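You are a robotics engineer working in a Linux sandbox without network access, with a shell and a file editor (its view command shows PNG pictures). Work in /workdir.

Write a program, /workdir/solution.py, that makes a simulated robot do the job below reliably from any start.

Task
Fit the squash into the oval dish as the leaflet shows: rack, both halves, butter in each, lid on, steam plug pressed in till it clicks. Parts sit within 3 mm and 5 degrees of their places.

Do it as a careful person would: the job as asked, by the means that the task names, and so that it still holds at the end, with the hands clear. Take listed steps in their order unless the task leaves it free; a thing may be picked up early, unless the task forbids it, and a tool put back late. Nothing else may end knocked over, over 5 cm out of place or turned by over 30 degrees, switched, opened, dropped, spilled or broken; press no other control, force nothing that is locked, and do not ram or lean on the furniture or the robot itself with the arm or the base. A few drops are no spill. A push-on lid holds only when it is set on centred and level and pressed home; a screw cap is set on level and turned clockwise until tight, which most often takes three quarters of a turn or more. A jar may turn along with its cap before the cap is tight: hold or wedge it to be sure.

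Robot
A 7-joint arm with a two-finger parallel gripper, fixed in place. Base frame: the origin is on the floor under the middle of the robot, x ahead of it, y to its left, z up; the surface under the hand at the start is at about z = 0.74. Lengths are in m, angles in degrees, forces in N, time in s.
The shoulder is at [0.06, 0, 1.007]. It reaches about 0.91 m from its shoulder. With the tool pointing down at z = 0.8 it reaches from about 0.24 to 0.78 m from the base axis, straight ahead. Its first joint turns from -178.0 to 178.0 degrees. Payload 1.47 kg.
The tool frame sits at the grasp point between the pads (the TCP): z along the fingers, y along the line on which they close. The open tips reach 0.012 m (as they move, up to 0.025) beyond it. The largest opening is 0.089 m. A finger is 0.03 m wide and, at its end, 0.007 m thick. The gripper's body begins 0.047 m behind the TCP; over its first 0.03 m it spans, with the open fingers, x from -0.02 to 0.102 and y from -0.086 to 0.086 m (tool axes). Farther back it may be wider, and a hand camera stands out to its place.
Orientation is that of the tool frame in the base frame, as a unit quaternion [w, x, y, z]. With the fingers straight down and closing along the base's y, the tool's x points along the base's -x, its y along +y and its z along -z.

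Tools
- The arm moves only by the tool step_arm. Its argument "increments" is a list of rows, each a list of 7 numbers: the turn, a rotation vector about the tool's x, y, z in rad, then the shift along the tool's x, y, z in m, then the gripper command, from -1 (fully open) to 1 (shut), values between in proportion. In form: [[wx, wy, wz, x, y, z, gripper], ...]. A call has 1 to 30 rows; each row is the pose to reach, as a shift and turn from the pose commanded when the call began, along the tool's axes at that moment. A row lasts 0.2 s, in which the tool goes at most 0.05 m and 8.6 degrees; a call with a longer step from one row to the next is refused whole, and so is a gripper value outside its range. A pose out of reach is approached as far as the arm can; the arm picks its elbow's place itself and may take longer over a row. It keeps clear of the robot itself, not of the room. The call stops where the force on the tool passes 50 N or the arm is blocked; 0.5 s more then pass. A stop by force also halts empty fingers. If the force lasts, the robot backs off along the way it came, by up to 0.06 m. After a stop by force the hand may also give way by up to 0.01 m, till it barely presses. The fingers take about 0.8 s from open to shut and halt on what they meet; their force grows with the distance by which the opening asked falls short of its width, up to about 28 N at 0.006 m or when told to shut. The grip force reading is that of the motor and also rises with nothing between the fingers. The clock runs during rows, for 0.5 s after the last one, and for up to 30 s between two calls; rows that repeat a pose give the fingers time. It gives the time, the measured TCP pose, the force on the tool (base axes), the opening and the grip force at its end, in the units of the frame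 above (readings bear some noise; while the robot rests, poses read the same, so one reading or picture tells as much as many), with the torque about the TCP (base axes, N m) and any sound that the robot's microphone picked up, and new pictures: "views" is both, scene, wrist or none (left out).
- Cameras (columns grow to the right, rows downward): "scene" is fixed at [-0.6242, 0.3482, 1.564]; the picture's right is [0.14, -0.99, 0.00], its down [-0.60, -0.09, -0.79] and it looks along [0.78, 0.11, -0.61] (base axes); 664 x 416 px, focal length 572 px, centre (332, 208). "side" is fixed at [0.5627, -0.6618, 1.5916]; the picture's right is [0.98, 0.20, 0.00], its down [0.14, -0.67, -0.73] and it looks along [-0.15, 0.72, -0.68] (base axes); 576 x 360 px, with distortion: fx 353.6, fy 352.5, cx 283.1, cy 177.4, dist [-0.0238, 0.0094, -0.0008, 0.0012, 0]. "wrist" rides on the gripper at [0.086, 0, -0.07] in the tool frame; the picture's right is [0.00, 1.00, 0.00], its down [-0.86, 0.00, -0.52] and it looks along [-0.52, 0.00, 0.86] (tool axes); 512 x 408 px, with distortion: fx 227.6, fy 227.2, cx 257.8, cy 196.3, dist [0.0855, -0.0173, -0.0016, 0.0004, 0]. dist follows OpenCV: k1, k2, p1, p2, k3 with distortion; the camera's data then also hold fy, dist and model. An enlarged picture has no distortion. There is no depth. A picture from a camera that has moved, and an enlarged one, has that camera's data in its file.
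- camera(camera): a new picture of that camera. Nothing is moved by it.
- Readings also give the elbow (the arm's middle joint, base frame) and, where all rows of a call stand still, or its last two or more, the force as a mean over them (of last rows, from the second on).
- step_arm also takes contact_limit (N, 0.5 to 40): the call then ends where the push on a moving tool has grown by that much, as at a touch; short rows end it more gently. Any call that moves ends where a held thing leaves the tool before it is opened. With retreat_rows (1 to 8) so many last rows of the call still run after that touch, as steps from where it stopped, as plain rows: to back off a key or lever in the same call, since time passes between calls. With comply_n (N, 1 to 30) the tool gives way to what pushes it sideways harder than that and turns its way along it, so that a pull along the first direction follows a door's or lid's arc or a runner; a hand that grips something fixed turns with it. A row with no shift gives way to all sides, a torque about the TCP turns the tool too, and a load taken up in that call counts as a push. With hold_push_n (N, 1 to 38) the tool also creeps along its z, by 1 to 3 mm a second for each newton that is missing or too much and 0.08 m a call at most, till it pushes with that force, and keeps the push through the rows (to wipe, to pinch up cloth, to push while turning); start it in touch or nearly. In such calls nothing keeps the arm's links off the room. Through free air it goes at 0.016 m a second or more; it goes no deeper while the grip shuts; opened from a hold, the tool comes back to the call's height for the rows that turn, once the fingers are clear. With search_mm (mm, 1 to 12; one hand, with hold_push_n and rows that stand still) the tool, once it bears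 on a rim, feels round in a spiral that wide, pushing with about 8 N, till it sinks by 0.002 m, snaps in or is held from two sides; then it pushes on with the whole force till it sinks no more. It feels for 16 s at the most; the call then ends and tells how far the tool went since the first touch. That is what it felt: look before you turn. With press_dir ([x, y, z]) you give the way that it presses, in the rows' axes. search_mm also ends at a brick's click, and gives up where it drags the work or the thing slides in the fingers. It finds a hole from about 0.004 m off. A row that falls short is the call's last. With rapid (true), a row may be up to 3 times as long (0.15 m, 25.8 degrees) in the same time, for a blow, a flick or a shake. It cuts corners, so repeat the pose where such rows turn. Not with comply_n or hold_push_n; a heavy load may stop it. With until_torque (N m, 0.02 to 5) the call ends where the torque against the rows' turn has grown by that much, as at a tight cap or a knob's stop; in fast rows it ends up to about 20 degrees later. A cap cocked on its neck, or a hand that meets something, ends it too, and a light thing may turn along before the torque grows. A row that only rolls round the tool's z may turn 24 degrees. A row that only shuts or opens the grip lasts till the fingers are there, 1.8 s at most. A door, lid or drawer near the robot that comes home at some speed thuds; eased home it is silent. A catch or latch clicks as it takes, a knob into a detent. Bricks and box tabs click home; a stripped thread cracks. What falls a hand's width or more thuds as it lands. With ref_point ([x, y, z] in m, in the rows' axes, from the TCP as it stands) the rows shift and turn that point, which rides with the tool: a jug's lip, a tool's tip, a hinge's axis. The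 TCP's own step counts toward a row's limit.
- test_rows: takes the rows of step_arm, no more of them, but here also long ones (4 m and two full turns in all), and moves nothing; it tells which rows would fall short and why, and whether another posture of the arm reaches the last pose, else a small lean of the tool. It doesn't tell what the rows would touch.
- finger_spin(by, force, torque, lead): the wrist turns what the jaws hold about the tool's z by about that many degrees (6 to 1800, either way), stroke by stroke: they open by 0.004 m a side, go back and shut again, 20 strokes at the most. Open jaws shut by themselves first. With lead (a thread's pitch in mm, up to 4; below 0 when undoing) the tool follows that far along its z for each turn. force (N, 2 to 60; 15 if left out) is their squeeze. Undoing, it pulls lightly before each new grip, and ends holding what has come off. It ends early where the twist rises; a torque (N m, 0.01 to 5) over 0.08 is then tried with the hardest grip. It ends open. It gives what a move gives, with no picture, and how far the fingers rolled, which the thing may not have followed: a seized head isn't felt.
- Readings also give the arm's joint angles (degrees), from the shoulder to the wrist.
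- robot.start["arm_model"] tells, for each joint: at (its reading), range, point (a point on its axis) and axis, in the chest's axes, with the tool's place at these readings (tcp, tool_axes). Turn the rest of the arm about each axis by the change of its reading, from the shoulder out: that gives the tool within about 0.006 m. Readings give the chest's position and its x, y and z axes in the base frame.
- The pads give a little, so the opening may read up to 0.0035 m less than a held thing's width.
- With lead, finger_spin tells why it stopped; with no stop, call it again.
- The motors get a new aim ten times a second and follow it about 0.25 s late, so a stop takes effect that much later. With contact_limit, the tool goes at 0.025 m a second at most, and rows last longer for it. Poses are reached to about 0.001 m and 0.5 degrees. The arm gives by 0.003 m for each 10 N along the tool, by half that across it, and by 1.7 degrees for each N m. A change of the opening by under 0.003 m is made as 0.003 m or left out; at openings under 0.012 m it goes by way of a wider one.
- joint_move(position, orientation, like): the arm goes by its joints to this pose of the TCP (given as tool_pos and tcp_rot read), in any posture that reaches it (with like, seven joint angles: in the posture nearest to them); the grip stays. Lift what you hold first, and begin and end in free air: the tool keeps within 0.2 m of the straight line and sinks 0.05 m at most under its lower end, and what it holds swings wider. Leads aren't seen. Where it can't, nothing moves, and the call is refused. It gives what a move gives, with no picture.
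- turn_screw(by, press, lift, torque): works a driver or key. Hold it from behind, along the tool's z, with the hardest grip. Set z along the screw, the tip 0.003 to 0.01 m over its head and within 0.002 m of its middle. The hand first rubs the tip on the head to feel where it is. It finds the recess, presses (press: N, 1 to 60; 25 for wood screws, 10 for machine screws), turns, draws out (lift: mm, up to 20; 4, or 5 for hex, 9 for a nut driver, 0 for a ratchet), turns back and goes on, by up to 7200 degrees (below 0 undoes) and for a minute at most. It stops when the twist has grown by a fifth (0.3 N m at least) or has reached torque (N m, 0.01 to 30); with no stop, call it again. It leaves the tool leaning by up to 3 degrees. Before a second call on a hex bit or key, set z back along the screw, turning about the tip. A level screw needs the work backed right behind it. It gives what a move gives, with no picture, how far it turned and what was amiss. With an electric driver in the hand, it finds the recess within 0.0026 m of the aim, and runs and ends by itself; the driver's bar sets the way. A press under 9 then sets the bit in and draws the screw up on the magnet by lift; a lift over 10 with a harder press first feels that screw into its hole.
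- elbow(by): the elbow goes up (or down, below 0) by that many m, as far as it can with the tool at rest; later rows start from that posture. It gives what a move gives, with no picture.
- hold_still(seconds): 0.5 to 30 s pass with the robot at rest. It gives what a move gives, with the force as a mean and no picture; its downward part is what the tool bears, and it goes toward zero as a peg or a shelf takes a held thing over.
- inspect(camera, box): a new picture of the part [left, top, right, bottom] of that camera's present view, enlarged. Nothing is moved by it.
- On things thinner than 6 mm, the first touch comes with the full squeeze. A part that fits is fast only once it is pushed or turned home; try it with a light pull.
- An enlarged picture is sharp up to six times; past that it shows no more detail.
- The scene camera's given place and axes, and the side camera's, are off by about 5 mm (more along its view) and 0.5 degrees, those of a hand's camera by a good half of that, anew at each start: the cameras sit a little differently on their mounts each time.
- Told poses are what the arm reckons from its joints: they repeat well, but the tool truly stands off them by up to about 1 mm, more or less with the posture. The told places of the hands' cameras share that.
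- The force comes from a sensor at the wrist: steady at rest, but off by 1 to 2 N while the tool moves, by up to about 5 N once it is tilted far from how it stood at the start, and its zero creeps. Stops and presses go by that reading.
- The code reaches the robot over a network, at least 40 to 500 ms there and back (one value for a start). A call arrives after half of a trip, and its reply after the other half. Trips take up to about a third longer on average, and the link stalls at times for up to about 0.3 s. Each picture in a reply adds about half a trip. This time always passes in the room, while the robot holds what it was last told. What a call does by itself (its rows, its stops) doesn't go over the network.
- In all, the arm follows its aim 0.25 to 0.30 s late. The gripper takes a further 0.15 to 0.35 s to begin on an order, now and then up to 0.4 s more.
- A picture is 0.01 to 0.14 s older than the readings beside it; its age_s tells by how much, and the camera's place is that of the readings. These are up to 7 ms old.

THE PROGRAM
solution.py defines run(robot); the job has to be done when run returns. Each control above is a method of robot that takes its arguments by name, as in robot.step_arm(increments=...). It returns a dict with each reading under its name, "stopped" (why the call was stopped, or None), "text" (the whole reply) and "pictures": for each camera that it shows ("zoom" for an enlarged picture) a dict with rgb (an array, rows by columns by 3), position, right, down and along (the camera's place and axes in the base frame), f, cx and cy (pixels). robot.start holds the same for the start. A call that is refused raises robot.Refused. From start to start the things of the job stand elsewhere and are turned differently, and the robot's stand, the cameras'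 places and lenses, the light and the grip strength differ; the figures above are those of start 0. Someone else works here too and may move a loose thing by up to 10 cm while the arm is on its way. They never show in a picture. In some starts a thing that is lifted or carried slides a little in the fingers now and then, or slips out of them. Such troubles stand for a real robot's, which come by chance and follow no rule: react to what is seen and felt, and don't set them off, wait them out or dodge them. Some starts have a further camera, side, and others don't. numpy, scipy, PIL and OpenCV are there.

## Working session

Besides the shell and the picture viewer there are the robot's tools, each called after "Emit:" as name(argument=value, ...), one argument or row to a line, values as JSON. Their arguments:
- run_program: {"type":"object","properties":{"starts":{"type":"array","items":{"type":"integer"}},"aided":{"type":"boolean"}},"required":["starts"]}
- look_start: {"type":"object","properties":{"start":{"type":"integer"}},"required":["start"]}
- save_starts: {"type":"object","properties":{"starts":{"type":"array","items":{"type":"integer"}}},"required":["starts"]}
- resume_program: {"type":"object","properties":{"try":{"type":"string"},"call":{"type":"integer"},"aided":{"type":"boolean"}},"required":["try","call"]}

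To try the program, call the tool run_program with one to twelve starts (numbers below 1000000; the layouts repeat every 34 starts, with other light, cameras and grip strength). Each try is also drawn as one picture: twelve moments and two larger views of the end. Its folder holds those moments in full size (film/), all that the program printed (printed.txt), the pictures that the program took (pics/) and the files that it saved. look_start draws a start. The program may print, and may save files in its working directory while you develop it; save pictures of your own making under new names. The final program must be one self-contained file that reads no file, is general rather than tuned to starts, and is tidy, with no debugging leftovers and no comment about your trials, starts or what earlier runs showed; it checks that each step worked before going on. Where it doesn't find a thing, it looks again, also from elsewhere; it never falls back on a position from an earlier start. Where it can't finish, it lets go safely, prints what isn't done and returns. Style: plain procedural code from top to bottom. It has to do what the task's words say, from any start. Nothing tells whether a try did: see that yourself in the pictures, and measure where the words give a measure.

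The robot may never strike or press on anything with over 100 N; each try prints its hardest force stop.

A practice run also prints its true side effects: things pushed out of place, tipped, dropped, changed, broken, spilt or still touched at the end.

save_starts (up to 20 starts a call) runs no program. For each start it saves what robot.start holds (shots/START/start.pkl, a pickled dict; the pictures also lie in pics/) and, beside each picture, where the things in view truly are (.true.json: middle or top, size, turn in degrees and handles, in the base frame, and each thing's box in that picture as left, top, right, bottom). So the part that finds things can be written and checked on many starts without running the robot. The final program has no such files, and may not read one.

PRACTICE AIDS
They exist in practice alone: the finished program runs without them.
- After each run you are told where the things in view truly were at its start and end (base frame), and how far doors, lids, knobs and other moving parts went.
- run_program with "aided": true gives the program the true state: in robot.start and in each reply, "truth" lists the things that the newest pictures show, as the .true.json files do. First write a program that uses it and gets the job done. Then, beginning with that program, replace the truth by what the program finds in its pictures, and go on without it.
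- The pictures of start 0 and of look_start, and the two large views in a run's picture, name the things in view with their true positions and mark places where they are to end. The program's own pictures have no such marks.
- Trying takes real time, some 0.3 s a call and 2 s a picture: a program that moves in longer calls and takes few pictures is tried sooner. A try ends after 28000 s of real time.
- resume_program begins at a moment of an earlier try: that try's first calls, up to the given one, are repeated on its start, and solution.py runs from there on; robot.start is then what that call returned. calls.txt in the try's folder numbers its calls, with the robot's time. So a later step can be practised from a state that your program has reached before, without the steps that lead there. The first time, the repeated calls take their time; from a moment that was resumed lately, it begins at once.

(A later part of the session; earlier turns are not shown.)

```bash
cd /workdir && cat src/s2_vision.py
```

```text
# ---------------------------------------------------------------- pictures

def camera_pose(picture):
    pose = shift(*picture["position"])
    axes = np.column_stack([picture["right"], picture["down"], picture["along"]])
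    pose[:3, :3] = Rotation.from_matrix(axes).as_matrix()
    return pose


def make_view(picture, correction):
    """A picture with its camera's corrected pose and a mask of what is hidden in it."""
    rgb = cv2.GaussianBlur(np.asarray(picture["rgb"], np.float32) / 255, (0, 0), 0.7)
    hsv = cv2.cvtColor(rgb, cv2.COLOR_RGB2HSV)
    hsv[..., 0] = (hsv[..., 0] + 60) % 360 - 60
    return dict(picture, rgb=rgb, hsv=hsv, pose=camera_pose(picture) @ correction,
                hidden=np.zeros(rgb.shape[:2], np.float32))


def project(view, points):
    """The pixels at which points show, and their depths."""
    local = (points - view["pose"][:3, 3]) @ view["pose"][:3, :3]
    depth = np.maximum(local[..., 2], 0.005)
    x, y = local[..., 0] / depth, local[..., 1] / depth
    k1, k2, p1, p2, _ = view.get("dist", np.zeros(5))
    r2 = np.minimum(x * x + y * y, 3)
    radial = 1 + k1 * r2 + k2 * r2 * r2 + 2 * p1 * y + 2 * p2 * x
    column = view["cx"] - 0.5 + view["f"] * (x * radial + p2 * r2)
    row = view["cy"] - 0.5 + view.get("fy", view["f"]) * (y * radial + p1 * r2)
    return np.stack([column, row], -1), depth


def sample(image, pixels, outside=0.0):
    """An image's values at an array (rows, columns, 2) of pixels."""
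    return cv2.remap(image, np.clip(pixels, -9, 9999).astype(np.float32), None, cv2.INTER_LINEAR,
                     borderValue=outside)


def coloured(view, colour):
    mask = np.zeros(view["hidden"].shape, np.float32)
    for ranges in colour:
        low, high = np.transpose(ranges)
        mask[cv2.inRange(view["hsv"], low - 1e-3, high + 1e-3) > 0] = 1
    return mask


def hide(view, points):
    """Mark the pixels that a convex body covers as hidden."""
    hull = cv2.convexHull(np.int32(np.clip(project(view, points)[0], -9999, 9999)))
    cv2.fillConvexPoly(view["hidden"], hull, 1)
    cv2.polylines(view["hidden"], [hull], True, 1, int(view["f"] / 60) + 1)


def hide_hand(view, tool, gap):
    for box in hand_boxes(gap)[:7]:
        for side in (-1, 1):
            hide(view, apply(tool, lattice(*box.T) * [1, side, 1]))


def evidence(view, colour):
    """1 where the picture has the colour, -1 where it has not and 0 where it is hidden."""
    return (2 * coloured(view, colour) - 1) * (1 - view["hidden"])


def plane_pixels(view, frame, cells, cell):
    """The pixels of a square grid in the frame's x-y plane, so many cells to each side."""
    steps = np.arange(-cells, cells + 1) * cell
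    pixels = project(view, apply(frame, lattice(steps, steps, [0])))[0]
    return pixels.reshape(len(steps), len(steps), 2)


# ---------------------------------------------------------------- finding parts in pictures

# How far a part may be from where it is expected: three shifts and three turns.
RESTING = [0.02, 0.02, 0.0001, 0.05, 0.05, 20]
LOOSE = [0.02, 0.02, 0.01, 4, 4, 20]
GRIPPED = [0.001, 0.001, 0.0001, 0.3, 0.3, 2]
HELD = {"rack": [0.001, 0.0005, 0.002, 0.5, 2, 1], "half": [0.001, 0.0005, 0.001, 4, 3, 2],
        "butter": [0.0007, 0.0005, 0.002, 0.5, 1, 1], "lid": [0.001, 0.0005, 0.002, 0.5, 1.5, 1],
        "plug": [0.0015, 0.0005, 0.0015, 0.5, 4, 1]}
FITS = 0.55                     # the share of an outline that has to lie on edges
STANDS_OUT = 2.0                # how much the lid's true turn, or its hole, has to stand out


def footprint(name, lie, cell):
    """A template of the part from above: positive within its outline, negative round it."""
    cells = int(1.5 * part(name)["size"] / cell) + 2
    inside = np.zeros((2 * cells + 1, 2 * cells + 1), np.float32)
    for hull in part(name)["hulls"]:
        flat = ((hull - UP * part(name)["level"]) @ lie[:2, :3].T) / cell * 0.97 + cells
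        cv2.fillConvexPoly(inside, cv2.convexHull(np.int32(np.round(flat * 16))), 1, shift=4)
    band = cv2.dilate(inside, cv2.getStructuringElement(cv2.MORPH_ELLIPSE, (9, 9))) - inside
    return (inside / inside.sum() - band / band.sum()) / 2


def guesses(view, name, near, radius):
    """Rough poses at which the part's colour has its footprint, on a level through near."""
    shape = part(name)
    cell = min(shape["size"] / 9, 0.006)
    cells = int((radius + 1.5 * shape["size"]) / cell)
    seen = evidence(view, shape["colour"])
    found = []
    for rest in shape["rests"]:
        plane = shift(*near) @ shift(z=middle(name, rest)[2])
        above = sample(seen, plane_pixels(view, plane, cells, cell))
        if 10 < tilt(rest) < 170:
            lies = [turn(z=yaw) @ rest for yaw in range(0, 360, 20)]
        elif name in ("dish", "rack"):
            lies = [turn(z=yaw) for yaw in range(0, 180, 10)]
        else:
            lies = [rest]
        scores = np.array([cv2.filter2D(above, -1, footprint(name, lie, cell),
                                        borderType=cv2.BORDER_CONSTANT) for lie in lies])
        best = scores.max(0)
        for _ in range(4):
            _, score, _, (column, row) = cv2.minMaxLoc(best)
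            if score < 0.42:
                break
            point = apply(plane, [(column - cells) * cell, (row - cells) * cell, 0])
            lie = lies[scores[:, row, column].argmax()]
            found.append(moved_to(lie, point - middle(name, lie)))
            cv2.circle(best, (column, row), int(1.3 * shape["size"] / cell), 0, -1)
    return found


def outline(view, name, pose, count=100):
    """Points of the part (in its frame) that make its outline, and their normals in the picture."""
    hulls = part(name)["hulls"]
    pixels = [project(view, apply(pose, hull))[0].astype(np.float32) for hull in hulls]
    points, normals = [], []
    for hull, own in zip(hulls, pixels):
        order = cv2.convexHull(own, returnPoints=False)[:, 0]
        order = np.append(order, order[0])
        sides = np.diff(own[order], axis=0)
        lengths = np.linalg.norm(sides, axis=1) + 1e-6
        place = np.interp((np.arange(count) + 0.5) / count * lengths.sum(),
                          np.append(0, lengths.cumsum()), np.arange(len(order)))
        side, share = place.astype(int), (place % 1)[:, None]
        on_hull = hull[order[side]] * (1 - share) + hull[order[side + 1]] * share
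        free = np.ones(count, bool)
        for other in pixels:
            if other is not own:
                cover = cv2.convexHull(other)
                free &= [cv2.pointPolygonTest(cover, tuple(pixel), True) < -1
                         for pixel in project(view, apply(pose, on_hull))[0]]
        points.append(on_hull[free])
        normals.append((sides[side, ::-1] * [1, -1] / lengths[side, None])[free])
    return np.vstack(points), np.vstack(normals)


def match_edges(view, mask, name, pose, span):
    """Look up to span to either side of the outline for the edge where the part's colour ends."""
    points, normals = outline(view, name, pose)
    pixels, depth = project(view, apply(pose, points))
    width = int(np.clip(span * view["f"] / np.median(depth), 2, 120))
    offsets = np.arange(-width - 4, width + 5)
    lines = pixels[:, None] + offsets[:, None] * normals[:, None]
    slope = np.linalg.norm(gaussian_filter1d(sample(view["rgb"], lines), 0.9, 1, order=1), axis=2)
    own = gaussian_filter1d(sample(mask, lines), 1.0, 1)
    hidden = gaussian_filter1d(sample(view["hidden"], lines, 1), 1.0, 1) > 0.03
    inner, outer = np.roll(own, 3, 1), np.roll(own, -3, 1)
    score = np.sqrt(slope) * (0.15 + inner * (1.2 - outer)) * np.exp(-0.5 * (offsets / width) ** 2)
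    peak = (slope >= np.roll(slope, 1, 1)) & (slope >= np.roll(slope, -1, 1)) & (slope > 0.008)
    score *= peak & ~hidden & (abs(offsets) <= width)
    visible = ~hidden[:, width + 4]
    rows = np.flatnonzero(visible & (score.max(1) > 0.025))
    best = score[rows].argmax(1)
    before, at, after = (slope[rows, best + step] for step in (-1, 0, 1))
    offset = offsets[best] + 0.5 * (after - before) / (2 * at - before - after + 1e-9)
    worth = np.where(inner[rows, best] > 0.4, 1, 0.6) / max(visible.sum(), 0.3 * len(points))
    return dict(view=view, points=points[rows], normals=normals[rows], worth=worth,
                pixels=pixels[rows] + offset[:, None] * normals[rows])


def edge_misses(edges, pose):
    """How far the matched edges lie from the outline at this pose, in m at the part."""
    pixels, depth = project(edges["view"], apply(pose, edges["points"]))
    return ((pixels - edges["pixels"]) * edges["normals"]).sum(1) * depth / edges["view"]["f"]


def fit(views, name, start, span, doubt, pivot=None):
    """Fit the part's outline to the pictures; gives the pose and the least share that fits.

    The edges may be up to span off. The doubt tells how far the part may have shifted along
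    and turned about the pivot's axes; without a pivot these are the base's, at the part.
    """
    masks = [coloured(view, part(name)["colour"] + part(name).get("shine", [])) for view in views]
    grain = max([0.0003] + [0.4 * distance(view["pose"], start) / view["f"] for view in views])
    if pivot is None:
        pivot = shift(*middle(name, start))
    riding = between(pivot, start)

    def posed(change):
        return pivot @ nudged(shift(), change * doubt) @ riding

    def misses(change):
        return np.concatenate([edge_misses(edges, posed(change)) for edges in matches])

    change = np.zeros(6)
    for width in (span, span, span / 2, span / 4, 3 * grain):
        matches = [match_edges(view, mask, name, posed(change), max(width, 3 * grain))
                   for view, mask in zip(views, masks)]
        if min(len(edges["points"]) for edges in matches) < 12:
            return start, 0.0
        for _ in range(4):
            miss = misses(change)
            rates = np.column_stack([misses(change + step) - miss for step in np.eye(6) / 1000])
            rates *= 1000
            weight = 0.2 / grain ** 2 / (1 + (miss / max(width / 2, 1.5 * grain)) ** 2) ** 2
            weight *= min(1, (3 * grain / width) ** 2)
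            change -= np.linalg.solve(rates.T * weight @ rates + np.eye(6),
                                      rates.T * weight @ miss + change)
    pose = posed(change)
    share = min((abs(edge_misses(edges, pose)) < 2.5 * grain) @ edges["worth"] for edges in matches)
    if name not in ("dish", "rack"):
        pose = tipped_like(pose, start)
    return pose, share


def fit_glass(view, pose, span):
    """Turn the lid about its knob until its rim and flange lie on lines in the picture.

    Gives the pose and how much that turn stands out from the other turns.
    """
    yaws = np.arange(-90, 90, 0.5)
    score = np.zeros(len(yaws))
    grey = view["rgb"].mean(2)
    for a, b, z in ((142, 90, 8), (129, 77, 0)):
        bands = np.array([oval(a + out, b + out, z, 240) for out in np.arange(-2.4, 2.5, 0.8)])
        for index, yaw in enumerate(yaws):
            pixels = project(view, apply(pose @ turn(z=yaw), bands))[0]
            shown = sample(view["hidden"], pixels, 1).max(0) == 0
            steps = np.clip(np.diff(sample(grey, pixels), axis=0), -0.02, 0.02) * shown
            lines = abs(gaussian_filter1d(steps, 5, 1, mode="wrap"))
            score[index] += lines.mean(0).sum() / max(shown.sum(), 60)
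    score = gaussian_filter1d(score, 1.5, mode="wrap")
    best = (score * (abs(yaws) <= span)).argmax()
    return pose @ turn(z=yaws[best]), score[best] / (np.median(score) + 1e-9)


def fit_hole(view, lid):
    """Shift the lid until the bevel of its knob's hole lies on lines in the picture.

    Gives the pose and how much that shift stands out from the other shifts.
    """
    def ring(radius, height):
        points = apply(lid, lathe([(radius, height)]))
        return sample(grey, project(view, points + offsets[:, None])[0])

    grey = view["rgb"].mean(2)
    steps = np.linspace(-0.004, 0.004, 41)
    offsets = lattice(steps, steps, [0])
    score = sum(np.sqrt(abs(ring(r + 0.25, z) - ring(r - 0.25, z))).mean(1) for r, z in BEVEL)
    return shift(*offsets[score.argmax()]) @ lid, score.max() / (np.median(score) + 1e-9)


def fit_held(view, name, expected, tool):
    """Fit a held part, also as slid or swung in the fingers; gives the pose and its share."""
    pivot = tool @ shift(z=0.015)
    doubt = HELD[kind(name)]
    results = []
    for far in (0, 1, -1, 2, -2, 3.5, -3.5, 5, -5):
        for change in far * np.diag(doubt)[[0, 2, 3, 4] if far else [0]]:
            start = pivot @ nudged(shift(), change) @ between(pivot, expected)
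            results.append(fit([view], name, start, 0.003, doubt, pivot))
        if results[0][1] > 0.9:
            break
    return max(results, key=lambda result: result[1] - 0.005 * angle(result[0], expected)
               - 10 * distance(result[0], expected))


def sightings(view, name, near, radius):
    """The poses within radius of near at which the picture shows the part, each with its share."""
    span = min(0.4 * part(name)["size"], 0.015)
    found = []
    for guess in guesses(view, name, near, radius):
        pose, share = fit([view], name, guess, span, LOOSE)
        if share > FITS and name == "lid":
            pose, contrast = fit_glass(view, pose, 90)
            share *= contrast > STANDS_OUT
        if share > FITS and TABLE - 0.04 < pose[2, 3] < near[2] + 0.06:
            found.append((pose, share))
    return found


def match_holes(view, rack):
    """Those of the rack's holes that show as dark spots: their places on it and their pixels."""
    cell, cells = 0.0004, 300
    plate = rack @ shift(z=RACK_HOLES[0, 2])
    pixels = plane_pixels(view, plate, cells, cell)
    green = np.uint8(255 * sample(view["rgb"][..., 1] * (1 - view["hidden"]), pixels))
    dark = np.uint8(green < 0.6 * cv2.medianBlur(green, 41))
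    _, _, boxes, middles = cv2.connectedComponentsWithStats(dark)
    holes, spots = [], []
    for (_, _, width, height, area), spot in zip(boxes, (middles - cells) * cell):
        away = np.linalg.norm(RACK_HOLES[:, :2] - spot, axis=1)
        if (18e-6 < area * cell ** 2 < 42e-6 and max(width, height) * cell < 0.0085
                and away.min() < 0.003):
            holes.append(RACK_HOLES[away.argmin()])
            spots.append(np.append(spot, 0))
    return np.reshape(holes, (-1, 3)), project(view, apply(plate, np.reshape(spots, (-1, 3))))[0]


def fit_mount(shots, rack):
    """The correction of the hand camera's pose with which all views of the rack's holes agree.

    Gives the correction, the rack's pose and the typical miss in pixels.
    """
    def poses(values):
        x, y, yaw = values[6:]
        return (nudged(shift(), values[:6] * [0.003, 0.003, 0.005, 0.3, 0.3, 0.3]),
                nudged(rack, np.array([0.01 * x, 0.01 * y, 0, 0, 0, 2 * yaw])))

    def misses(values):
        correction, pose = poses(values)
        return np.concatenate([0.7 * values] + [
            (project(dict(view, pose=camera_pose(view) @ correction), apply(pose, holes))[0]
             - spots).ravel() for view, holes, spots in shots])

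    result = least_squares(misses, np.zeros(9), loss="soft_l1")
    return *poses(result.x), np.median(abs(result.fun[9:]))


def fit_leaflet(views, places, ahead):
    """The leaflet's pose: its face hides the table top, which shows before and beside it."""
    face = np.vstack([on_leaflet(np.linspace(-0.95, 0.95, 10), [0.03, 0.12]),
                      on_leaflet([-0.95, -0.5, 0, 0.5, 0.95], [0.25, 0.4, 0.6, 0.9])])
    beside = np.vstack([lattice(np.linspace(-0.2, 0.2, 10), [-0.008, -0.03], [0]),
                        on_leaflet([-1.15, -1.05, 1.05, 1.15], [0.02, 0.08, 0.15, 0.25, 0.4])])
    points = np.vstack([face, beside])
    weights = np.append(np.full(len(face), -1 / len(face)), np.full(len(beside), 1 / len(beside)))
    maps = []
    for view in views:
        view = dict(view, hidden=view["hidden"].copy())
        for name, pose in places.items():
            hide(view, apply(pose, part(name)["body"]))
        maps.append(evidence(view, TABLE_COLOUR) - evidence(view, PAPER_COLOUR))
    best = shift(*on_table(ahead, 0.8)) @ turn(z=ahead - 90)
    for cells, cell, yaws in ((16, 0.02, range(-36, 37, 6)), (6, 0.004, range(-6, 7))):
        steps = np.arange(-cells, cells + 1) * cell
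        places = lattice(steps, steps, [0])
        scores = np.array([
            sum(sample(seen, project(view, apply(best @ turn(z=yaw), points) + places[:, None])[0])
                @ weights for view, seen in zip(views, maps)) for yaw in yaws])
        yaw, place = np.unravel_index(scores.argmax(), scores.shape)
        best = shift(*places[place]) @ best @ turn(z=yaws[yaw])
    return best
```

```bash
cd /workdir && cat src/s3_motion.py
```

```text
# ---------------------------------------------------------------- room for the hand

def obstacles(job, but=()):
    """Points on all the things whose places are known."""
    return np.vstack([UP * TABLE] + [apply(pose, part(name)["body"])
                                     for name, pose in job["places"].items() if name not in but])


def clearance(tool, gap, points):
    """The least distance between the hand and the points."""
    local = apply(np.linalg.inv(tool), points)
    local[:, 1] = abs(local[:, 1])
    return min(np.linalg.norm(local - np.clip(local, *box), axis=1).min()
               for box in hand_boxes(gap))


def hand_points(tool, gap):
    """Points along the long edges of the hand's boxes."""
    points = np.vstack([lattice(*box.T[:2], np.linspace(*box.T[2], 2 + int(np.ptp(box.T[2]) / 0.04)))
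                        for box in hand_boxes(gap)])
    return apply(tool, np.vstack([points, points * [1, -1, 1]]))


def awkwardness(job, tool, gap, points):
    """How cramped the pose is for the hand and the arm; infinite where it can't be had."""
    if hand_points(tool, gap)[:, 2].min() < TABLE + 0.001:
        return np.inf
    room = min(clearance(shift(z=height) @ tool, gap, points) for height in (0.003, 0.03))
    joints = arm_joints(job["model"], tool, 0.008) if room > 0.002 else None
    if joints is None:
        return np.inf
    wrist = arm_pose(job["model"], joints)[2][5:, None]
    room = min(room, np.linalg.norm(points - wrist, axis=2).min() - 0.085)
    bends = np.append((joints[4:] - [0, 65, 0]) / [120, 90, 90], 25 / max(joints[5], 8))
    return 0.015 / room + bends @ bends if room > 0.002 else np.inf


def raised(job, tool, room=0.016):
    """The pose lifted until the hand and its load pass over the dish and anything higher nearby."""
    own = hand_points(tool, min(job["gap"], job["opening"]))
    if job["held"]:
        own = np.vstack([own, apply(tool @ job["in hand"], part(job["held"])["body"])])
    lift = max(0, RIM + room - own[:, 2].min())
    high = obstacles(job, but=("leaflet", job["held"]))
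    high = high[high[:, 2] > RIM + 0.003]
    if len(high):
        aside = np.maximum(cdist(own[:, :2], high[:, :2]) - 0.035, 0)
        lift = max(lift, (high[:, 2] - aside + room - own[:, 2:]).max())
    return shift(z=lift) @ tool


# ---------------------------------------------------------------- moving

def take_readings(job, reply):
    w, x, y, z = reply["tcp_rot"]
    tool = shift(*reply["tool_pos"])
    tool[:3, :3] = Rotation.from_quat([x, y, z, w]).as_matrix()
    job.update(tool=tool, gap=reply["finger_gap"], force=np.array(reply["force"]),
               joints=reply["joint angles"])
    job["heard"] += str(reply.get("heard") or "")


def follow(job, poses, **limits):
    """Send the tool through the poses; False where it was stopped or fell short."""
    for first in range(0, len(poses), 24):
        batch = poses[first:first + 24]
        steps = [between(job["tool"], pose) for pose in batch]
        rows = [[*np.radians(turn_vector(step)), *step[:3, 3], 1 - 2 * job["opening"] / WIDE_OPEN]
                for step in steps]
        reply = job["robot"].step_arm(increments=np.array(rows).tolist(), views="none", **limits)
        take_readings(job, reply)
        if (reply["stopped"] or distance(job["tool"], batch[-1]) > 0.008
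                or angle(job["tool"], batch[-1]) > 2):
            return False
    return True


def line(start, end, step):
    """Poses along a straight line; the hand rolls the way that its last joint allows."""
    ends = []
    for tool in (start, end):
        lean, roll = lean_and_roll(tool)
        ends.append(np.array([*tool[:3, 3], *lean, bearing(tool[:3, 3]) + roll]))
    turning = np.linalg.norm(ends[1][3:6] - ends[0][3:6]) + abs(ends[1][6] - ends[0][6])
    count = int(max(distance(start, end) / step, turning / 6)) + 1
    return [shift(*values[:3]) @ turn(*values[3:6]) @ pointing_down(values[6])
            for values in np.linspace(*ends, count + 1)[1:]]


def slide(job, tool, step=0.005, limit=5):
    """Go straight to the pose, gently; False at a touch."""
    return follow(job, line(job["tool"], tool, step) + [tool], contact_limit=limit)


def rise(job):
    above = raised(job, job["tool"])
    return distance(above, job["tool"]) < 0.002 or follow(job, line(job["tool"], above, 0.012))


def move_joints(job, tool):
    """Go to the pose by the joints and end with the elbow up; False where the arm can't."""
    joints = arm_joints(job["model"], tool)
    if joints is None:
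        return False
    x, y, z, w = Rotation.from_matrix(tool[:3, :3]).as_quat().tolist()
    try:
        take_readings(job, job["robot"].joint_move(
            position=tool[:3, 3].tolist(), orientation=[w, x, y, z], like=joints.tolist()))
    except job["robot"].Refused:
        return False
    return True


def unwind(job):
    """Straight moves let the elbow and the wrist drift; bring them back, well above the parts."""
    above = raised(job, job["tool"], 0.06)
    joints = arm_joints(job["model"], above)
    if joints is None or tilt(above, -UP) > 50:
        return
    if abs(job["joints"] - joints)[::2].max() > (60 if job["held"] else 30):
        follow(job, line(job["tool"], above, 0.012))
        if not move_joints(job, above) and not job["held"]:
            take_posture(job)


def travel(job, tool):
    """Go up, then over everything to the pose, or to the lowest free place above it."""
    end = raised(job, tool)
    for _ in range(12):
        if not rise(job):
            break
        unwind(job)
        path = [raised(job, pose) for pose in line(job["tool"], end, 0.025)]
        if len(path) <= 14:
            return follow(job, path + [end])
        if not follow(job, path[:10]):
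            break
    return False


def set_opening(job, opening):
    if opening != job["opening"]:
        job["opening"] = opening
        follow(job, [job["tool"]] * 3)


def take_posture(job):
    """Rise over the leaflet, then bring the elbow up and the camera to the hand's far side."""
    follow(job, line(job["tool"], shift(z=max(0, 1.1 - job["tool"][2, 3])) @ job["tool"], 0.025))
    tool = shift(*on_table(job["ahead"], 0.42)) @ shift(z=0.36) @ pointing_down(job["ahead"])
    if not move_joints(job, tool):
        follow(job, line(job["tool"], tool, 0.025))


# ---------------------------------------------------------------- looking

def look(job, at=None):
    """A view from the hand camera; where points are given, it is enlarged round them."""
    lens = dict(job["lens"], pose=job["tool"] @ job["camera"] @ job["correction"])
    box = None
    if at is not None:
        pixels = project(lens, at)[0]
        half = np.maximum(0.5 * np.ptp(pixels, axis=0) + 16, [50, 40])
        centre = (pixels.min(0) + pixels.max(0)) / 2
        box = np.clip([centre - half, centre + half], 0, lens["rgb"].shape[1::-1]).astype(int)
    if box is None or min(box[1] - box[0]) < 50 or max(box[1] - box[0]) > 300:
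        picture = job["robot"].camera(camera="wrist")["pictures"]["wrist"]
    else:
        picture = job["robot"].inspect(camera="wrist", box=box.ravel().tolist())["pictures"]["zoom"]
    view = make_view(picture, job["correction"])
    hide_hand(view, job["tool"], job["gap"])
    return view


def look_at(job, name, pose):
    return look(job, apply(pose, np.vstack(part(name)["hulls"])))


def go_to_see(job, point, away, roll=0, lean=25):
    """Bring the open hand's camera over the point, or as nearly over it as the arm can."""
    sight = job["camera"][:3, 3] + away * turn(y=-25)[:3, 2]
    points = obstacles(job)
    for leaning in sorted(range(-25, 66, 10), key=lambda other: abs(other - lean)):
        tool = raised(job, shift(*point) @ turn(z=bearing(point)) @ turn(y=-leaning)
                      @ pointing_down(roll) @ shift(*-sight))
        if awkwardness(job, tool, WIDE_OPEN, points) < 4:
            rise(job)
            set_opening(job, WIDE_OPEN)
            return travel(job, tool)
    return False


def place_for(job, name):
    """Where the part belongs; butter goes toward the middle of its half, the plug with the lid."""
    places = job["places"]
    goal = places["dish"] @ shift(*PLACES[name])
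    if kind(name) == "butter":
        half = places.get(name.replace("butter", "half"), goal)
        goal[:2, 3] += np.clip((half - goal)[:2, 3] / 2, -0.0015, 0.0015)
    elif name == "plug":
        goal[:2, 3] = places.get("lid", goal)[:2, 3]
    return goal


def in_dish(job, pose):
    x, y, _ = between(job["places"].get("dish", shift()), pose)[:3, 3]
    return np.hypot(x / 0.14, y / 0.09) < 1


def rested(job, name, pose, eye):
    """The poses at rest, on the table, the saucer or in the dish, that look like this from eye."""
    rest = min(part(name)["rests"], key=lambda other: abs(tilt(other) - tilt(pose)))
    axis = pose[:3, 2] * [1, 1, 0] if 10 < tilt(rest) < 170 else rest[:3, 2]
    level = turn(*swing(pose[:3, 2], axis / np.linalg.norm(axis))) @ pose
    floors = [0, 0.004] if kind(name) == "butter" else [0]
    if name in PLACES and in_dish(job, pose):
        floors = [PLACES[name][2]]
    sight = middle(name, pose) - eye
    scales = [(TABLE + floor + middle(name, rest)[2] - eye[2]) / sight[2] for floor in floors]
    return [shift(*(eye + scale * sight - middle(name, level))) @ level
            for scale in scales if abs(scale - 1) < 0.12]


def measure(job, views, name, start, span):
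    """Fit the part freely and as at rest, which is preferred; gives the pose and its share."""
    eye = views[0]["pose"]
    free, free_share = fit(views, name, start, span, LOOSE)
    settled = rested(job, name, free, eye[:3, 3])
    results = [fit(views, name, resting, 0.002, RESTING)
               for resting in settled + rested(job, name, start, eye[:3, 3])]
    depth_doubt = 0.003 + 0.0008 * distance(eye, free) / part(name)["size"]
    results += [(resting, free_share - 0.15) for resting in settled
                if len(views) == 1 and distance(resting, free) < depth_doubt
                and angle(resting, free) < 3]
    pose, share = max(results, default=(free, free_share),
                      key=lambda result: result[1] - 5 * abs(result[0] - free)[2, 3])
    if share > free_share - 0.25:
        return pose, max(share, free_share)
    return free, free_share


def notice(job, sights, name, radius):
    """Note the part's place if it shows in a view, within radius of the point looked at there."""
    found = []
    for view, point in sights:
        view = dict(view, hidden=view["hidden"].copy())
        if "leaflet" in job["places"]:
            hide(view, apply(job["places"]["leaflet"], on_leaflet([-1, 1], [0.04, 1])))
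        for floor in [0, PLACES[name][2]] if name in job["handled"] else [0]:
            near = np.append(point[:2], TABLE + floor)
            found += [(view, *sighting) for sighting in sightings(view, name, near, radius)]
    taken = [pose for other, pose in job["places"].items()
             if other != name and (kind(other) == kind(name) or name == "stand")]
    found.sort(key=lambda sighting: distance(sighting[0]["pose"], sighting[1]) - sighting[2])
    for view, pose, _ in found:
        pose = measure(job, [view], name, pose, 0.003)[0]
        if all(np.linalg.norm((pose - other)[:2, 3]) > 1.5 * part(name)["size"] for other in taken):
            job["places"][name] = pose
            return True
    return False


def survey(job, names):
    """Look over the table from more and more places until these parts are found."""
    places = job["places"]
    for lookouts in LOOKOUTS:
        sights = []
        for side, radius, away, roll in lookouts:
            point = on_table(job["ahead"] + side, radius)
            if go_to_see(job, point, away, roll):
                sights.append((look(job), point))
        for name in [name for name in names if name not in places]:
            if name != "leaflet":
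                notice(job, sights, name, 0.33)
            elif "dish" in places:
                places[name] = fit_leaflet([view for view, _ in sights], places, job["ahead"])
        if all(name in places for name in names if name != "stand"):
            return True
    return False


def locate(job, name):
    """Measure the part from above, and search for it if it is gone; gives the view, or None."""
    places = job["places"]
    for _ in range(4):
        if name not in places and not survey(job, [name]):
            return None
        last = places[name]
        point = middle(name, last)
        go_to_see(job, point, 0.26)
        view = look_at(job, name, last)
        pose, share = measure(job, [view], name, last, 0.005)
        if share > FITS and name == "lid" and not in_dish(job, pose):
            pose, contrast = fit_glass(look(job), pose, 90)
            share *= contrast > STANDS_OUT
        if share > FITS:
            places[name] = pose
            return view
        if not notice(job, [(look(job), point)], name, 0.2):
            del places[name]
    return None


def calibrate(job):
    """Find how the hand camera really sits, from views of the rack's holes."""
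    shots = []
    for count, (aside, roll, lean, away) in enumerate(RACK_VIEWS * 3, 1):
        last = job["places"]["rack"]
        point = middle("rack", last)
        if not go_to_see(job, point + aside * np.cross(UP, outward(point)), away, roll, lean):
            continue
        view = look(job)
        if not notice(job, [(view, point)], "rack", 0.13):
            if locate(job, "rack") is None:
                return False
            shots = []
            continue
        rack = job["places"]["rack"] = likest("rack", job["places"]["rack"], last)
        if distance(rack, last) > 0.02:
            shots = []
        holes, spots = match_holes(view, fit([view], "rack", rack, 0.003, LOOSE)[0])
        if len(holes) >= 10:
            shots = shots[1 - len(RACK_VIEWS):] + [(view, holes, spots)]
        if count >= len(RACK_VIEWS) and len(shots) >= 4:
            floor = TABLE + PLACES["rack"][2] * in_dish(job, rack)
            correction, rack, miss = fit_mount(shots, tipped_like(shift(*rack[:2, 3], floor), rack))
            if miss < 0.4:
                job["correction"], job["places"]["rack"] = correction, rack
                return True
    return False
```

```bash
cd /workdir && cat src/s4_job.py
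```

```text
# ---------------------------------------------------------------- ways to hold the parts

def grip(gaps, point, depth, heading, pitch, roll=0, cost=0.0, twist=0):
    """A way to hold a part: the finger tips reach depth beyond the point (both in mm).

    The gaps (mm) are those on the way in, asked for when gripping, expected then and to let go.
    """
    wide, shut, width, loose = np.array(gaps) / 1000
    tool = (shift(*np.array(point) / 1000) @ pointing_down(heading) @ turn(y=pitch) @ turn(x=roll)
            @ turn(z=twist) @ shift(z=depth / 1000 - tip_reach(width)))
    return dict(tool=tool, wide=wide, shut=shut, width=width, loose=loose, cost=cost)


# The rack is held by its fin, a half by its wall, the lid by its knob, and butter only lightly.
# The plug is taken across its head as it lies, so the hand is nearly level when it goes in.
GRIPS = {
    "rack": [grip(gaps, (0, 0, 45), 15, heading + flip, pitch, cost=cost + abs(pitch) / 15)
             for gaps, heading, cost in (((36, 0, 8, 26), 90, 0), ((56, 0, 29, 46), 0, 4))
             for flip in (0, 180) for pitch in range(-45, 46, 15)],
    "half": [grip((40, 8, 18, 30), (0, 40 * side, 42), 8, 0, pitch, -10 * side, abs(pitch) / 8)
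             for side in (-1, 1) for pitch in (0, 20)],
    "butter": [grip((40, 24.5, 27, 32), (0, 0, 10.5 + pitch / 6), 0, 0, pitch, cost=pitch / 3)
               for pitch in (0, 8, 16)]
    + [grip((33, 24.5, 27, 32), (aside, 0, 12), 0, 0, 0, cost=8) for aside in (0, -3, 3)],
    "lid": [grip((60, 0, 39, 56), (0, 0, 54.5), 10, heading, pitch, cost=pitch / 14)
            for heading in range(0, 360, 15) for pitch in (0, 14, 28, 42)],
    "plug": [grip((32, 0, 22, 34), (0, 0, 11), 6.5, 180, 82)],
}
# These serve to lay the plug down anew, and to stand up butter that lies on its side.
TURNING_GRIPS = {
    "butter": [grip((40, 24.5, 27, 40), (0, 0, 3), -4, 0, pitch) for pitch in (-45, 45)],
    "plug": [grip((30, 0, 22, 34), (0, 0, 6.5 + lean / 4), depth, 0, side * (90 + lean),
                  cost=abs(lean) / 15) for side in (-1, 1)
             for lean, depth in ((0, 7), (-6, 5), (6, 5), (-20, 4), (20, 4), (-40, -1), (40, -1))]
    + [grip((34, 0, 22, 34), (0, 0, 7.5), 4, 0, side * (90 + lean), cost=20, twist=twist)
       for side in (-1, 1) for lean in (-6, 0, 6) for twist in (-30, 30)]
    + [grip((35, 0, 27, 38), (aside, 0, 1.5), 6, 0, 0, roll, cost=2)
       for aside in (-8, 8) for roll in (-90, 90)]
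    + [grip((32, 0, 22, 34), (0, 0, -3), 8, 0, pitch, cost=3) for pitch in (-135, 135)],
}


def easiest(job, name, pose, way, gap, points):
    """The least awkward tool pose that holds the part in this way and can lift it, with its cost."""
    spins = range(0, 360, 15 if part(name)["round"] else 180)
    tools = [squared(name, pose) @ turn(z=spin) @ way["tool"] for spin in spins]
    options = [(awkwardness(job, tool, gap, points), tool) for tool in tools]
    holding = {**job, "held": name, "in hand": np.linalg.inv(way["tool"]), "gap": way["width"]}
    for cost, tool in sorted(options, key=lambda option: option[0]):
        if cost < np.inf and arm_joints(job["model"], raised(holding, tool)) is not None:
            return cost, tool
    return np.inf, tools[0]


def plan_move(job, name, start, goal, grips):
    """The best grip that takes the part from start to goal, with both tool poses; or None."""
    points = obstacles(job, but=[name])
    least, plan = np.inf, None
    for way in sorted(grips, key=lambda other: other["cost"]):
        if way["cost"] >= least:
            break
        take_cost, take = easiest(job, name, start, way, way["wide"], points)
        if way["cost"] + take_cost >= least:
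            continue
        put_cost, put = easiest(job, name, goal, way, way["loose"], points)
        if way["cost"] + take_cost + put_cost < least:
            least = way["cost"] + take_cost + put_cost
            plan = dict(way, take=take, put=put, goal=goal)
    return plan


# ---------------------------------------------------------------- taking and putting

def take(job, name, plan, overview):
    """Grip the part, checking on the way down that it is still there; True once it is held."""
    pose, tool = job["places"][name], plan["take"]
    job["opening"] = plan["wide"]
    if not travel(job, tool):
        return False
    for height in (0.035, 0):
        arrived = slide(job, shift(z=height) @ tool, limit=4)
        seen, share = measure(job, [overview, look_at(job, name, pose)], name, pose, 0.003)
        if not arrived or share < FITS or distance(seen, pose) > 0.012:
            return False
        pose, tool = seen, seen @ between(pose, tool)
    if distance(tool, job["tool"]) > 0.0012 and not slide(job, tool, 0.002, 4):
        return False
    set_opening(job, plan["shut"])
    seen, share = fit([look_at(job, name, pose)], name, pose, 0.002, GRIPPED)
    if abs(job["gap"] - plan["width"]) > 0.004 or share < FITS:
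        set_opening(job, plan["wide"])
        return False
    job["places"][name] = seen
    job["handled"].add(name)
    job.update({"held": name, "in hand": between(job["tool"], seen), "grip": plan})
    return True


def check_hold(job):
    """Measure the part in the hand, since it may slide; False where it doesn't show there."""
    name, tool, way = job["held"], job["tool"], job["grip"]
    if job["gap"] < max(way["width"] - 0.006, way["shut"] + 0.0008):
        let_go(job)
        job["places"][name][2, 3] = TABLE
        return False
    expected = tool @ job["in hand"]
    seen, share = fit_held(look_at(job, name, expected), name, expected, tool)
    if share > FITS and (distance(seen, expected) > 0.0012 or angle(seen, expected) > 1.5):
        job["in hand"] = between(tool, seen)
    return share > FITS


def let_go(job):
    job["places"][job["held"]] = job["tool"] @ job["in hand"]
    job["held"] = None
    set_opening(job, job["grip"]["loose"])
    rise(job)


def tool_for(job, goal):
    """The tool pose that brings the held part to the goal."""
    planned = job["grip"]["put"] @ job["in hand"]
    return likest(job["held"], goal, planned) @ np.linalg.inv(job["in hand"])


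def carry(job, goal):
    """Bring the held part over the goal; False where it is lost or doesn't get there."""
    risen = rise(job)
    if not check_hold(job) or not risen:
        return False
    arrived = travel(job, tool_for(job, goal))
    return check_hold(job) and arrived


def set_down(job, goal):
    """Lower the held part to the goal; False where it is lost or meets something too early."""
    arrived = slide(job, shift(z=0.012) @ tool_for(job, goal), limit=4)
    if not check_hold(job) or not arrived:
        return False
    tool = tool_for(job, goal)
    if distance(shift(z=0.012) @ tool, job["tool"]) > 0.001:
        slide(job, shift(z=0.012) @ tool, 0.002, 4)
    for limit in (2.5, 4):
        slide(job, shift(z=-0.001) @ tool, 0.001, limit)
        if job["tool"][2, 3] < tool[2, 3] + 0.0025:
            return True
    return False


def goal_as_seen(job, goal):
    """The goal after a last look at what the held part goes into; None where that has moved."""
    if not in_dish(job, goal):
        return goal
    if job["held"] == "plug":
        lid = job["places"]["lid"]
        seen, contrast = fit_hole(look_at(job, "lid", lid), lid)
        return seen @ between(lid, goal) if contrast > STANDS_OUT else None
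    dish = job["places"]["dish"]
    view = look(job)
    hide(view, apply(job["tool"] @ job["in hand"], np.vstack(part(job["held"])["hulls"])))
    seen, share = fit([view], "dish", dish, 0.003, RESTING)
    return goal if share > 0.35 and distance(seen, dish) < 0.005 else None


def move_part(job, name, plan, overview):
    """Take the part to the plan's goal; where that is blocked or gone, put it back."""
    if not take(job, name, plan, overview):
        return False
    goal = goal_as_seen(job, plan["goal"]) if carry(job, plan["goal"]) else None
    arrived = goal is not None and set_down(job, goal)
    if job["held"] and not arrived:
        put_back(job)
    if job["held"]:
        let_go(job)
    return arrived


def put_back(job):
    """Lower the held part until it touches, where it was taken from if the hand gets there."""
    job["grip"]["put"] = job["grip"]["take"]
    tool = tool_for(job, job["places"][job["held"]])
    if not travel(job, tool):
        tool = shift(z=tool[2, 3] - job["tool"][2, 3]) @ job["tool"]
    if slide(job, shift(z=0.012) @ tool, limit=4):
        slide(job, shift(z=-0.001) @ tool, 0.001, 2.5)


def plan_detour(job, name, goal):
    """A place on the table from which the part can go to the goal, and a plan to lay it there."""
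    pose, rest = job["places"][name], part(name)["rests"][0]
    spots = job["free spots"] + ([] if in_dish(job, pose) else [pose[:3, 3]])
    for drop in (0, 0.007):
        for spot in spots:
            for side in (0, 50, -50):
                ready = shift(*spot[:2], TABLE) @ turn(z=bearing(spot) + 180 + side) @ rest
                if plan_move(job, name, ready, goal, GRIPS[kind(name)]):
                    plan = plan_move(job, name, pose, shift(z=drop) @ ready,
                                     TURNING_GRIPS.get(kind(name), GRIPS[kind(name)]))
                    if plan:
                        return plan
    return None


# ---------------------------------------------------------------- the job

def check_dish(job):
    """Measure the dish anew; what is in it has gone along with it."""
    places = job["places"]
    last = places["dish"]
    inside = {name: between(last, pose) for name, pose in places.items()
              if name in PLACES and in_dish(job, pose)}
    if locate(job, "dish") is None:
        return False
    places["dish"] = likest("dish", places["dish"], last)
    places.update({name: places["dish"] @ pose for name, pose in inside.items()})
    return True


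def in_place(job, name, tolerance):
    pose = job["places"][name]
    goal = likest(name, place_for(job, name), pose)
    return distance(pose, goal) < tolerance and angle(pose, goal) < 3.5


def fit_part(job, name, tolerance):
    """Bring the part to its place and see it there; False where that can't be done."""
    placings = 0
    overview = locate(job, name)
    for _ in range(ATTEMPTS):
        if overview is None or in_place(job, name, tolerance if placings < 2 else FAIR):
            break
        pose = job["places"][name]
        goal = shift(z=PLUG_DROP * (name == "plug")) @ place_for(job, name)
        direct = plan_move(job, name, pose, goal, GRIPS[kind(name)])
        plan = direct or plan_detour(job, name, goal)
        if plan is None:
            break
        if move_part(job, name, plan, overview) and direct:
            placings += 1
            job["places"][name] = likest(name, place_for(job, name), job["places"][name])
            if kind(name) in ("rack", "half", "lid") and not in_dish(job, pose):
                job["free spots"].insert(0, pose[:3, 3])
        overview = locate(job, name) if check_dish(job) else None
    return overview is not None and in_place(job, name, FAIR)


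def press_plug(job):
    """Press on the plug's head with shut fingers; True once it has clicked.

    The hand gives way to side forces, so that the lid isn't pushed along.
    """
    way = grip((0, 0, 0, 0), (0, 0, 15), 0, 0, 0)
    _, tool = easiest(job, "plug", job["places"]["plug"], way, 0, obstacles(job, but=["plug"]))
    job["opening"] = 0
    if not travel(job, tool) or not slide(job, shift(z=0.008) @ tool):
        return False
    job["heard"], unloaded, pressed = "", job["force"], np.zeros(3)
    slide(job, shift(z=-0.002) @ tool, 0.001, 3)
    for _ in range(24):
        push = job["force"] - unloaded
        if clicked(job) or push[2] > 42:
            break
        step = np.append(np.clip(0.0005 * push[:2], -0.002, 0.002), -0.002)
        pressed += step
        if not follow(job, [shift(*step) @ job["tool"]] * 3):
            break
    follow(job, line(job["tool"], shift(*-pressed) @ job["tool"], 0.005))
    rise(job)
    return clicked(job)


def clicked(job):
    return "snap" in job["heard"] or "click" in job["heard"]


def assemble(job):
    """Do the steps in their order; gives what went wrong, or None."""
    take_posture(job)
    survey(job, ["dish", "rack", "half 1", "half 2", "leaflet",
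                 "butter 1", "butter 2", "lid", "plug", "stand"])
    for name in ("dish", "rack"):
        if name not in job["places"]:
            return f"the {name} was not found"
    if not calibrate(job):
        return "the hand camera could not be checked on the rack"
    if not check_dish(job):
        return "the dish was not found"
    for name in PLACES:
        if name == "lid":
            for earlier in job["done"][1:]:
                if not fit_part(job, earlier, FAIR):
                    job["done"].remove(earlier)
                    return f"{earlier} has left its place"
        if not fit_part(job, name, FAIR if name == "plug" else CLOSE):
            return f"{name} could not be brought to its place"
        job["done"].append(name)
        if name == "rack" and calibrate(job) and not check_dish(job):
            return "the dish was not found"
    for _ in range(3):
        has_clicked = press_plug(job)
        for name in ("lid", "plug"):
            if not fit_part(job, name, FAIR):
                job["done"].remove(name)
                return f"the {name} has left its place"
        if has_clicked:
            job["done"].append("click")
            return None
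    return "the plug did not click"


def run(robot):
    pictures = robot.start["pictures"]
    scene = camera_pose(pictures["scene"])
    table_middle = scene[:3, 3] + scene[:3, 2] * (TABLE - scene[2, 3]) / scene[2, 2]
    job = {"robot": robot, "model": robot.start["arm_model"], "ahead": bearing(table_middle),
           "lens": pictures["wrist"], "correction": shift(), "opening": WIDE_OPEN, "heard": "",
           "places": {}, "free spots": [], "held": None, "handled": set(), "done": []}
    take_readings(job, robot.start)
    job["camera"] = between(job["tool"], camera_pose(pictures["wrist"]))
    try:
        trouble = assemble(job)
    except robot.Refused as refusal:
        trouble = f"a call was refused: {refusal}"
    if job["held"]:
        slide(job, shift(z=TABLE - job["tool"][2, 3]) @ job["tool"], 0.002, 3)
        let_go(job)
    follow(job, line(job["tool"], shift(z=0.05) @ raised(job, job["tool"]), 0.02))
    if trouble:
        undone = [step for step in [*PLACES, "click"] if step not in job["done"]]
        print(f"Not done: {', '.join(undone)} ({trouble}).")
    else:
        print("Done: rack, halves, butter and lid are in place, and the plug has clicked.")
```

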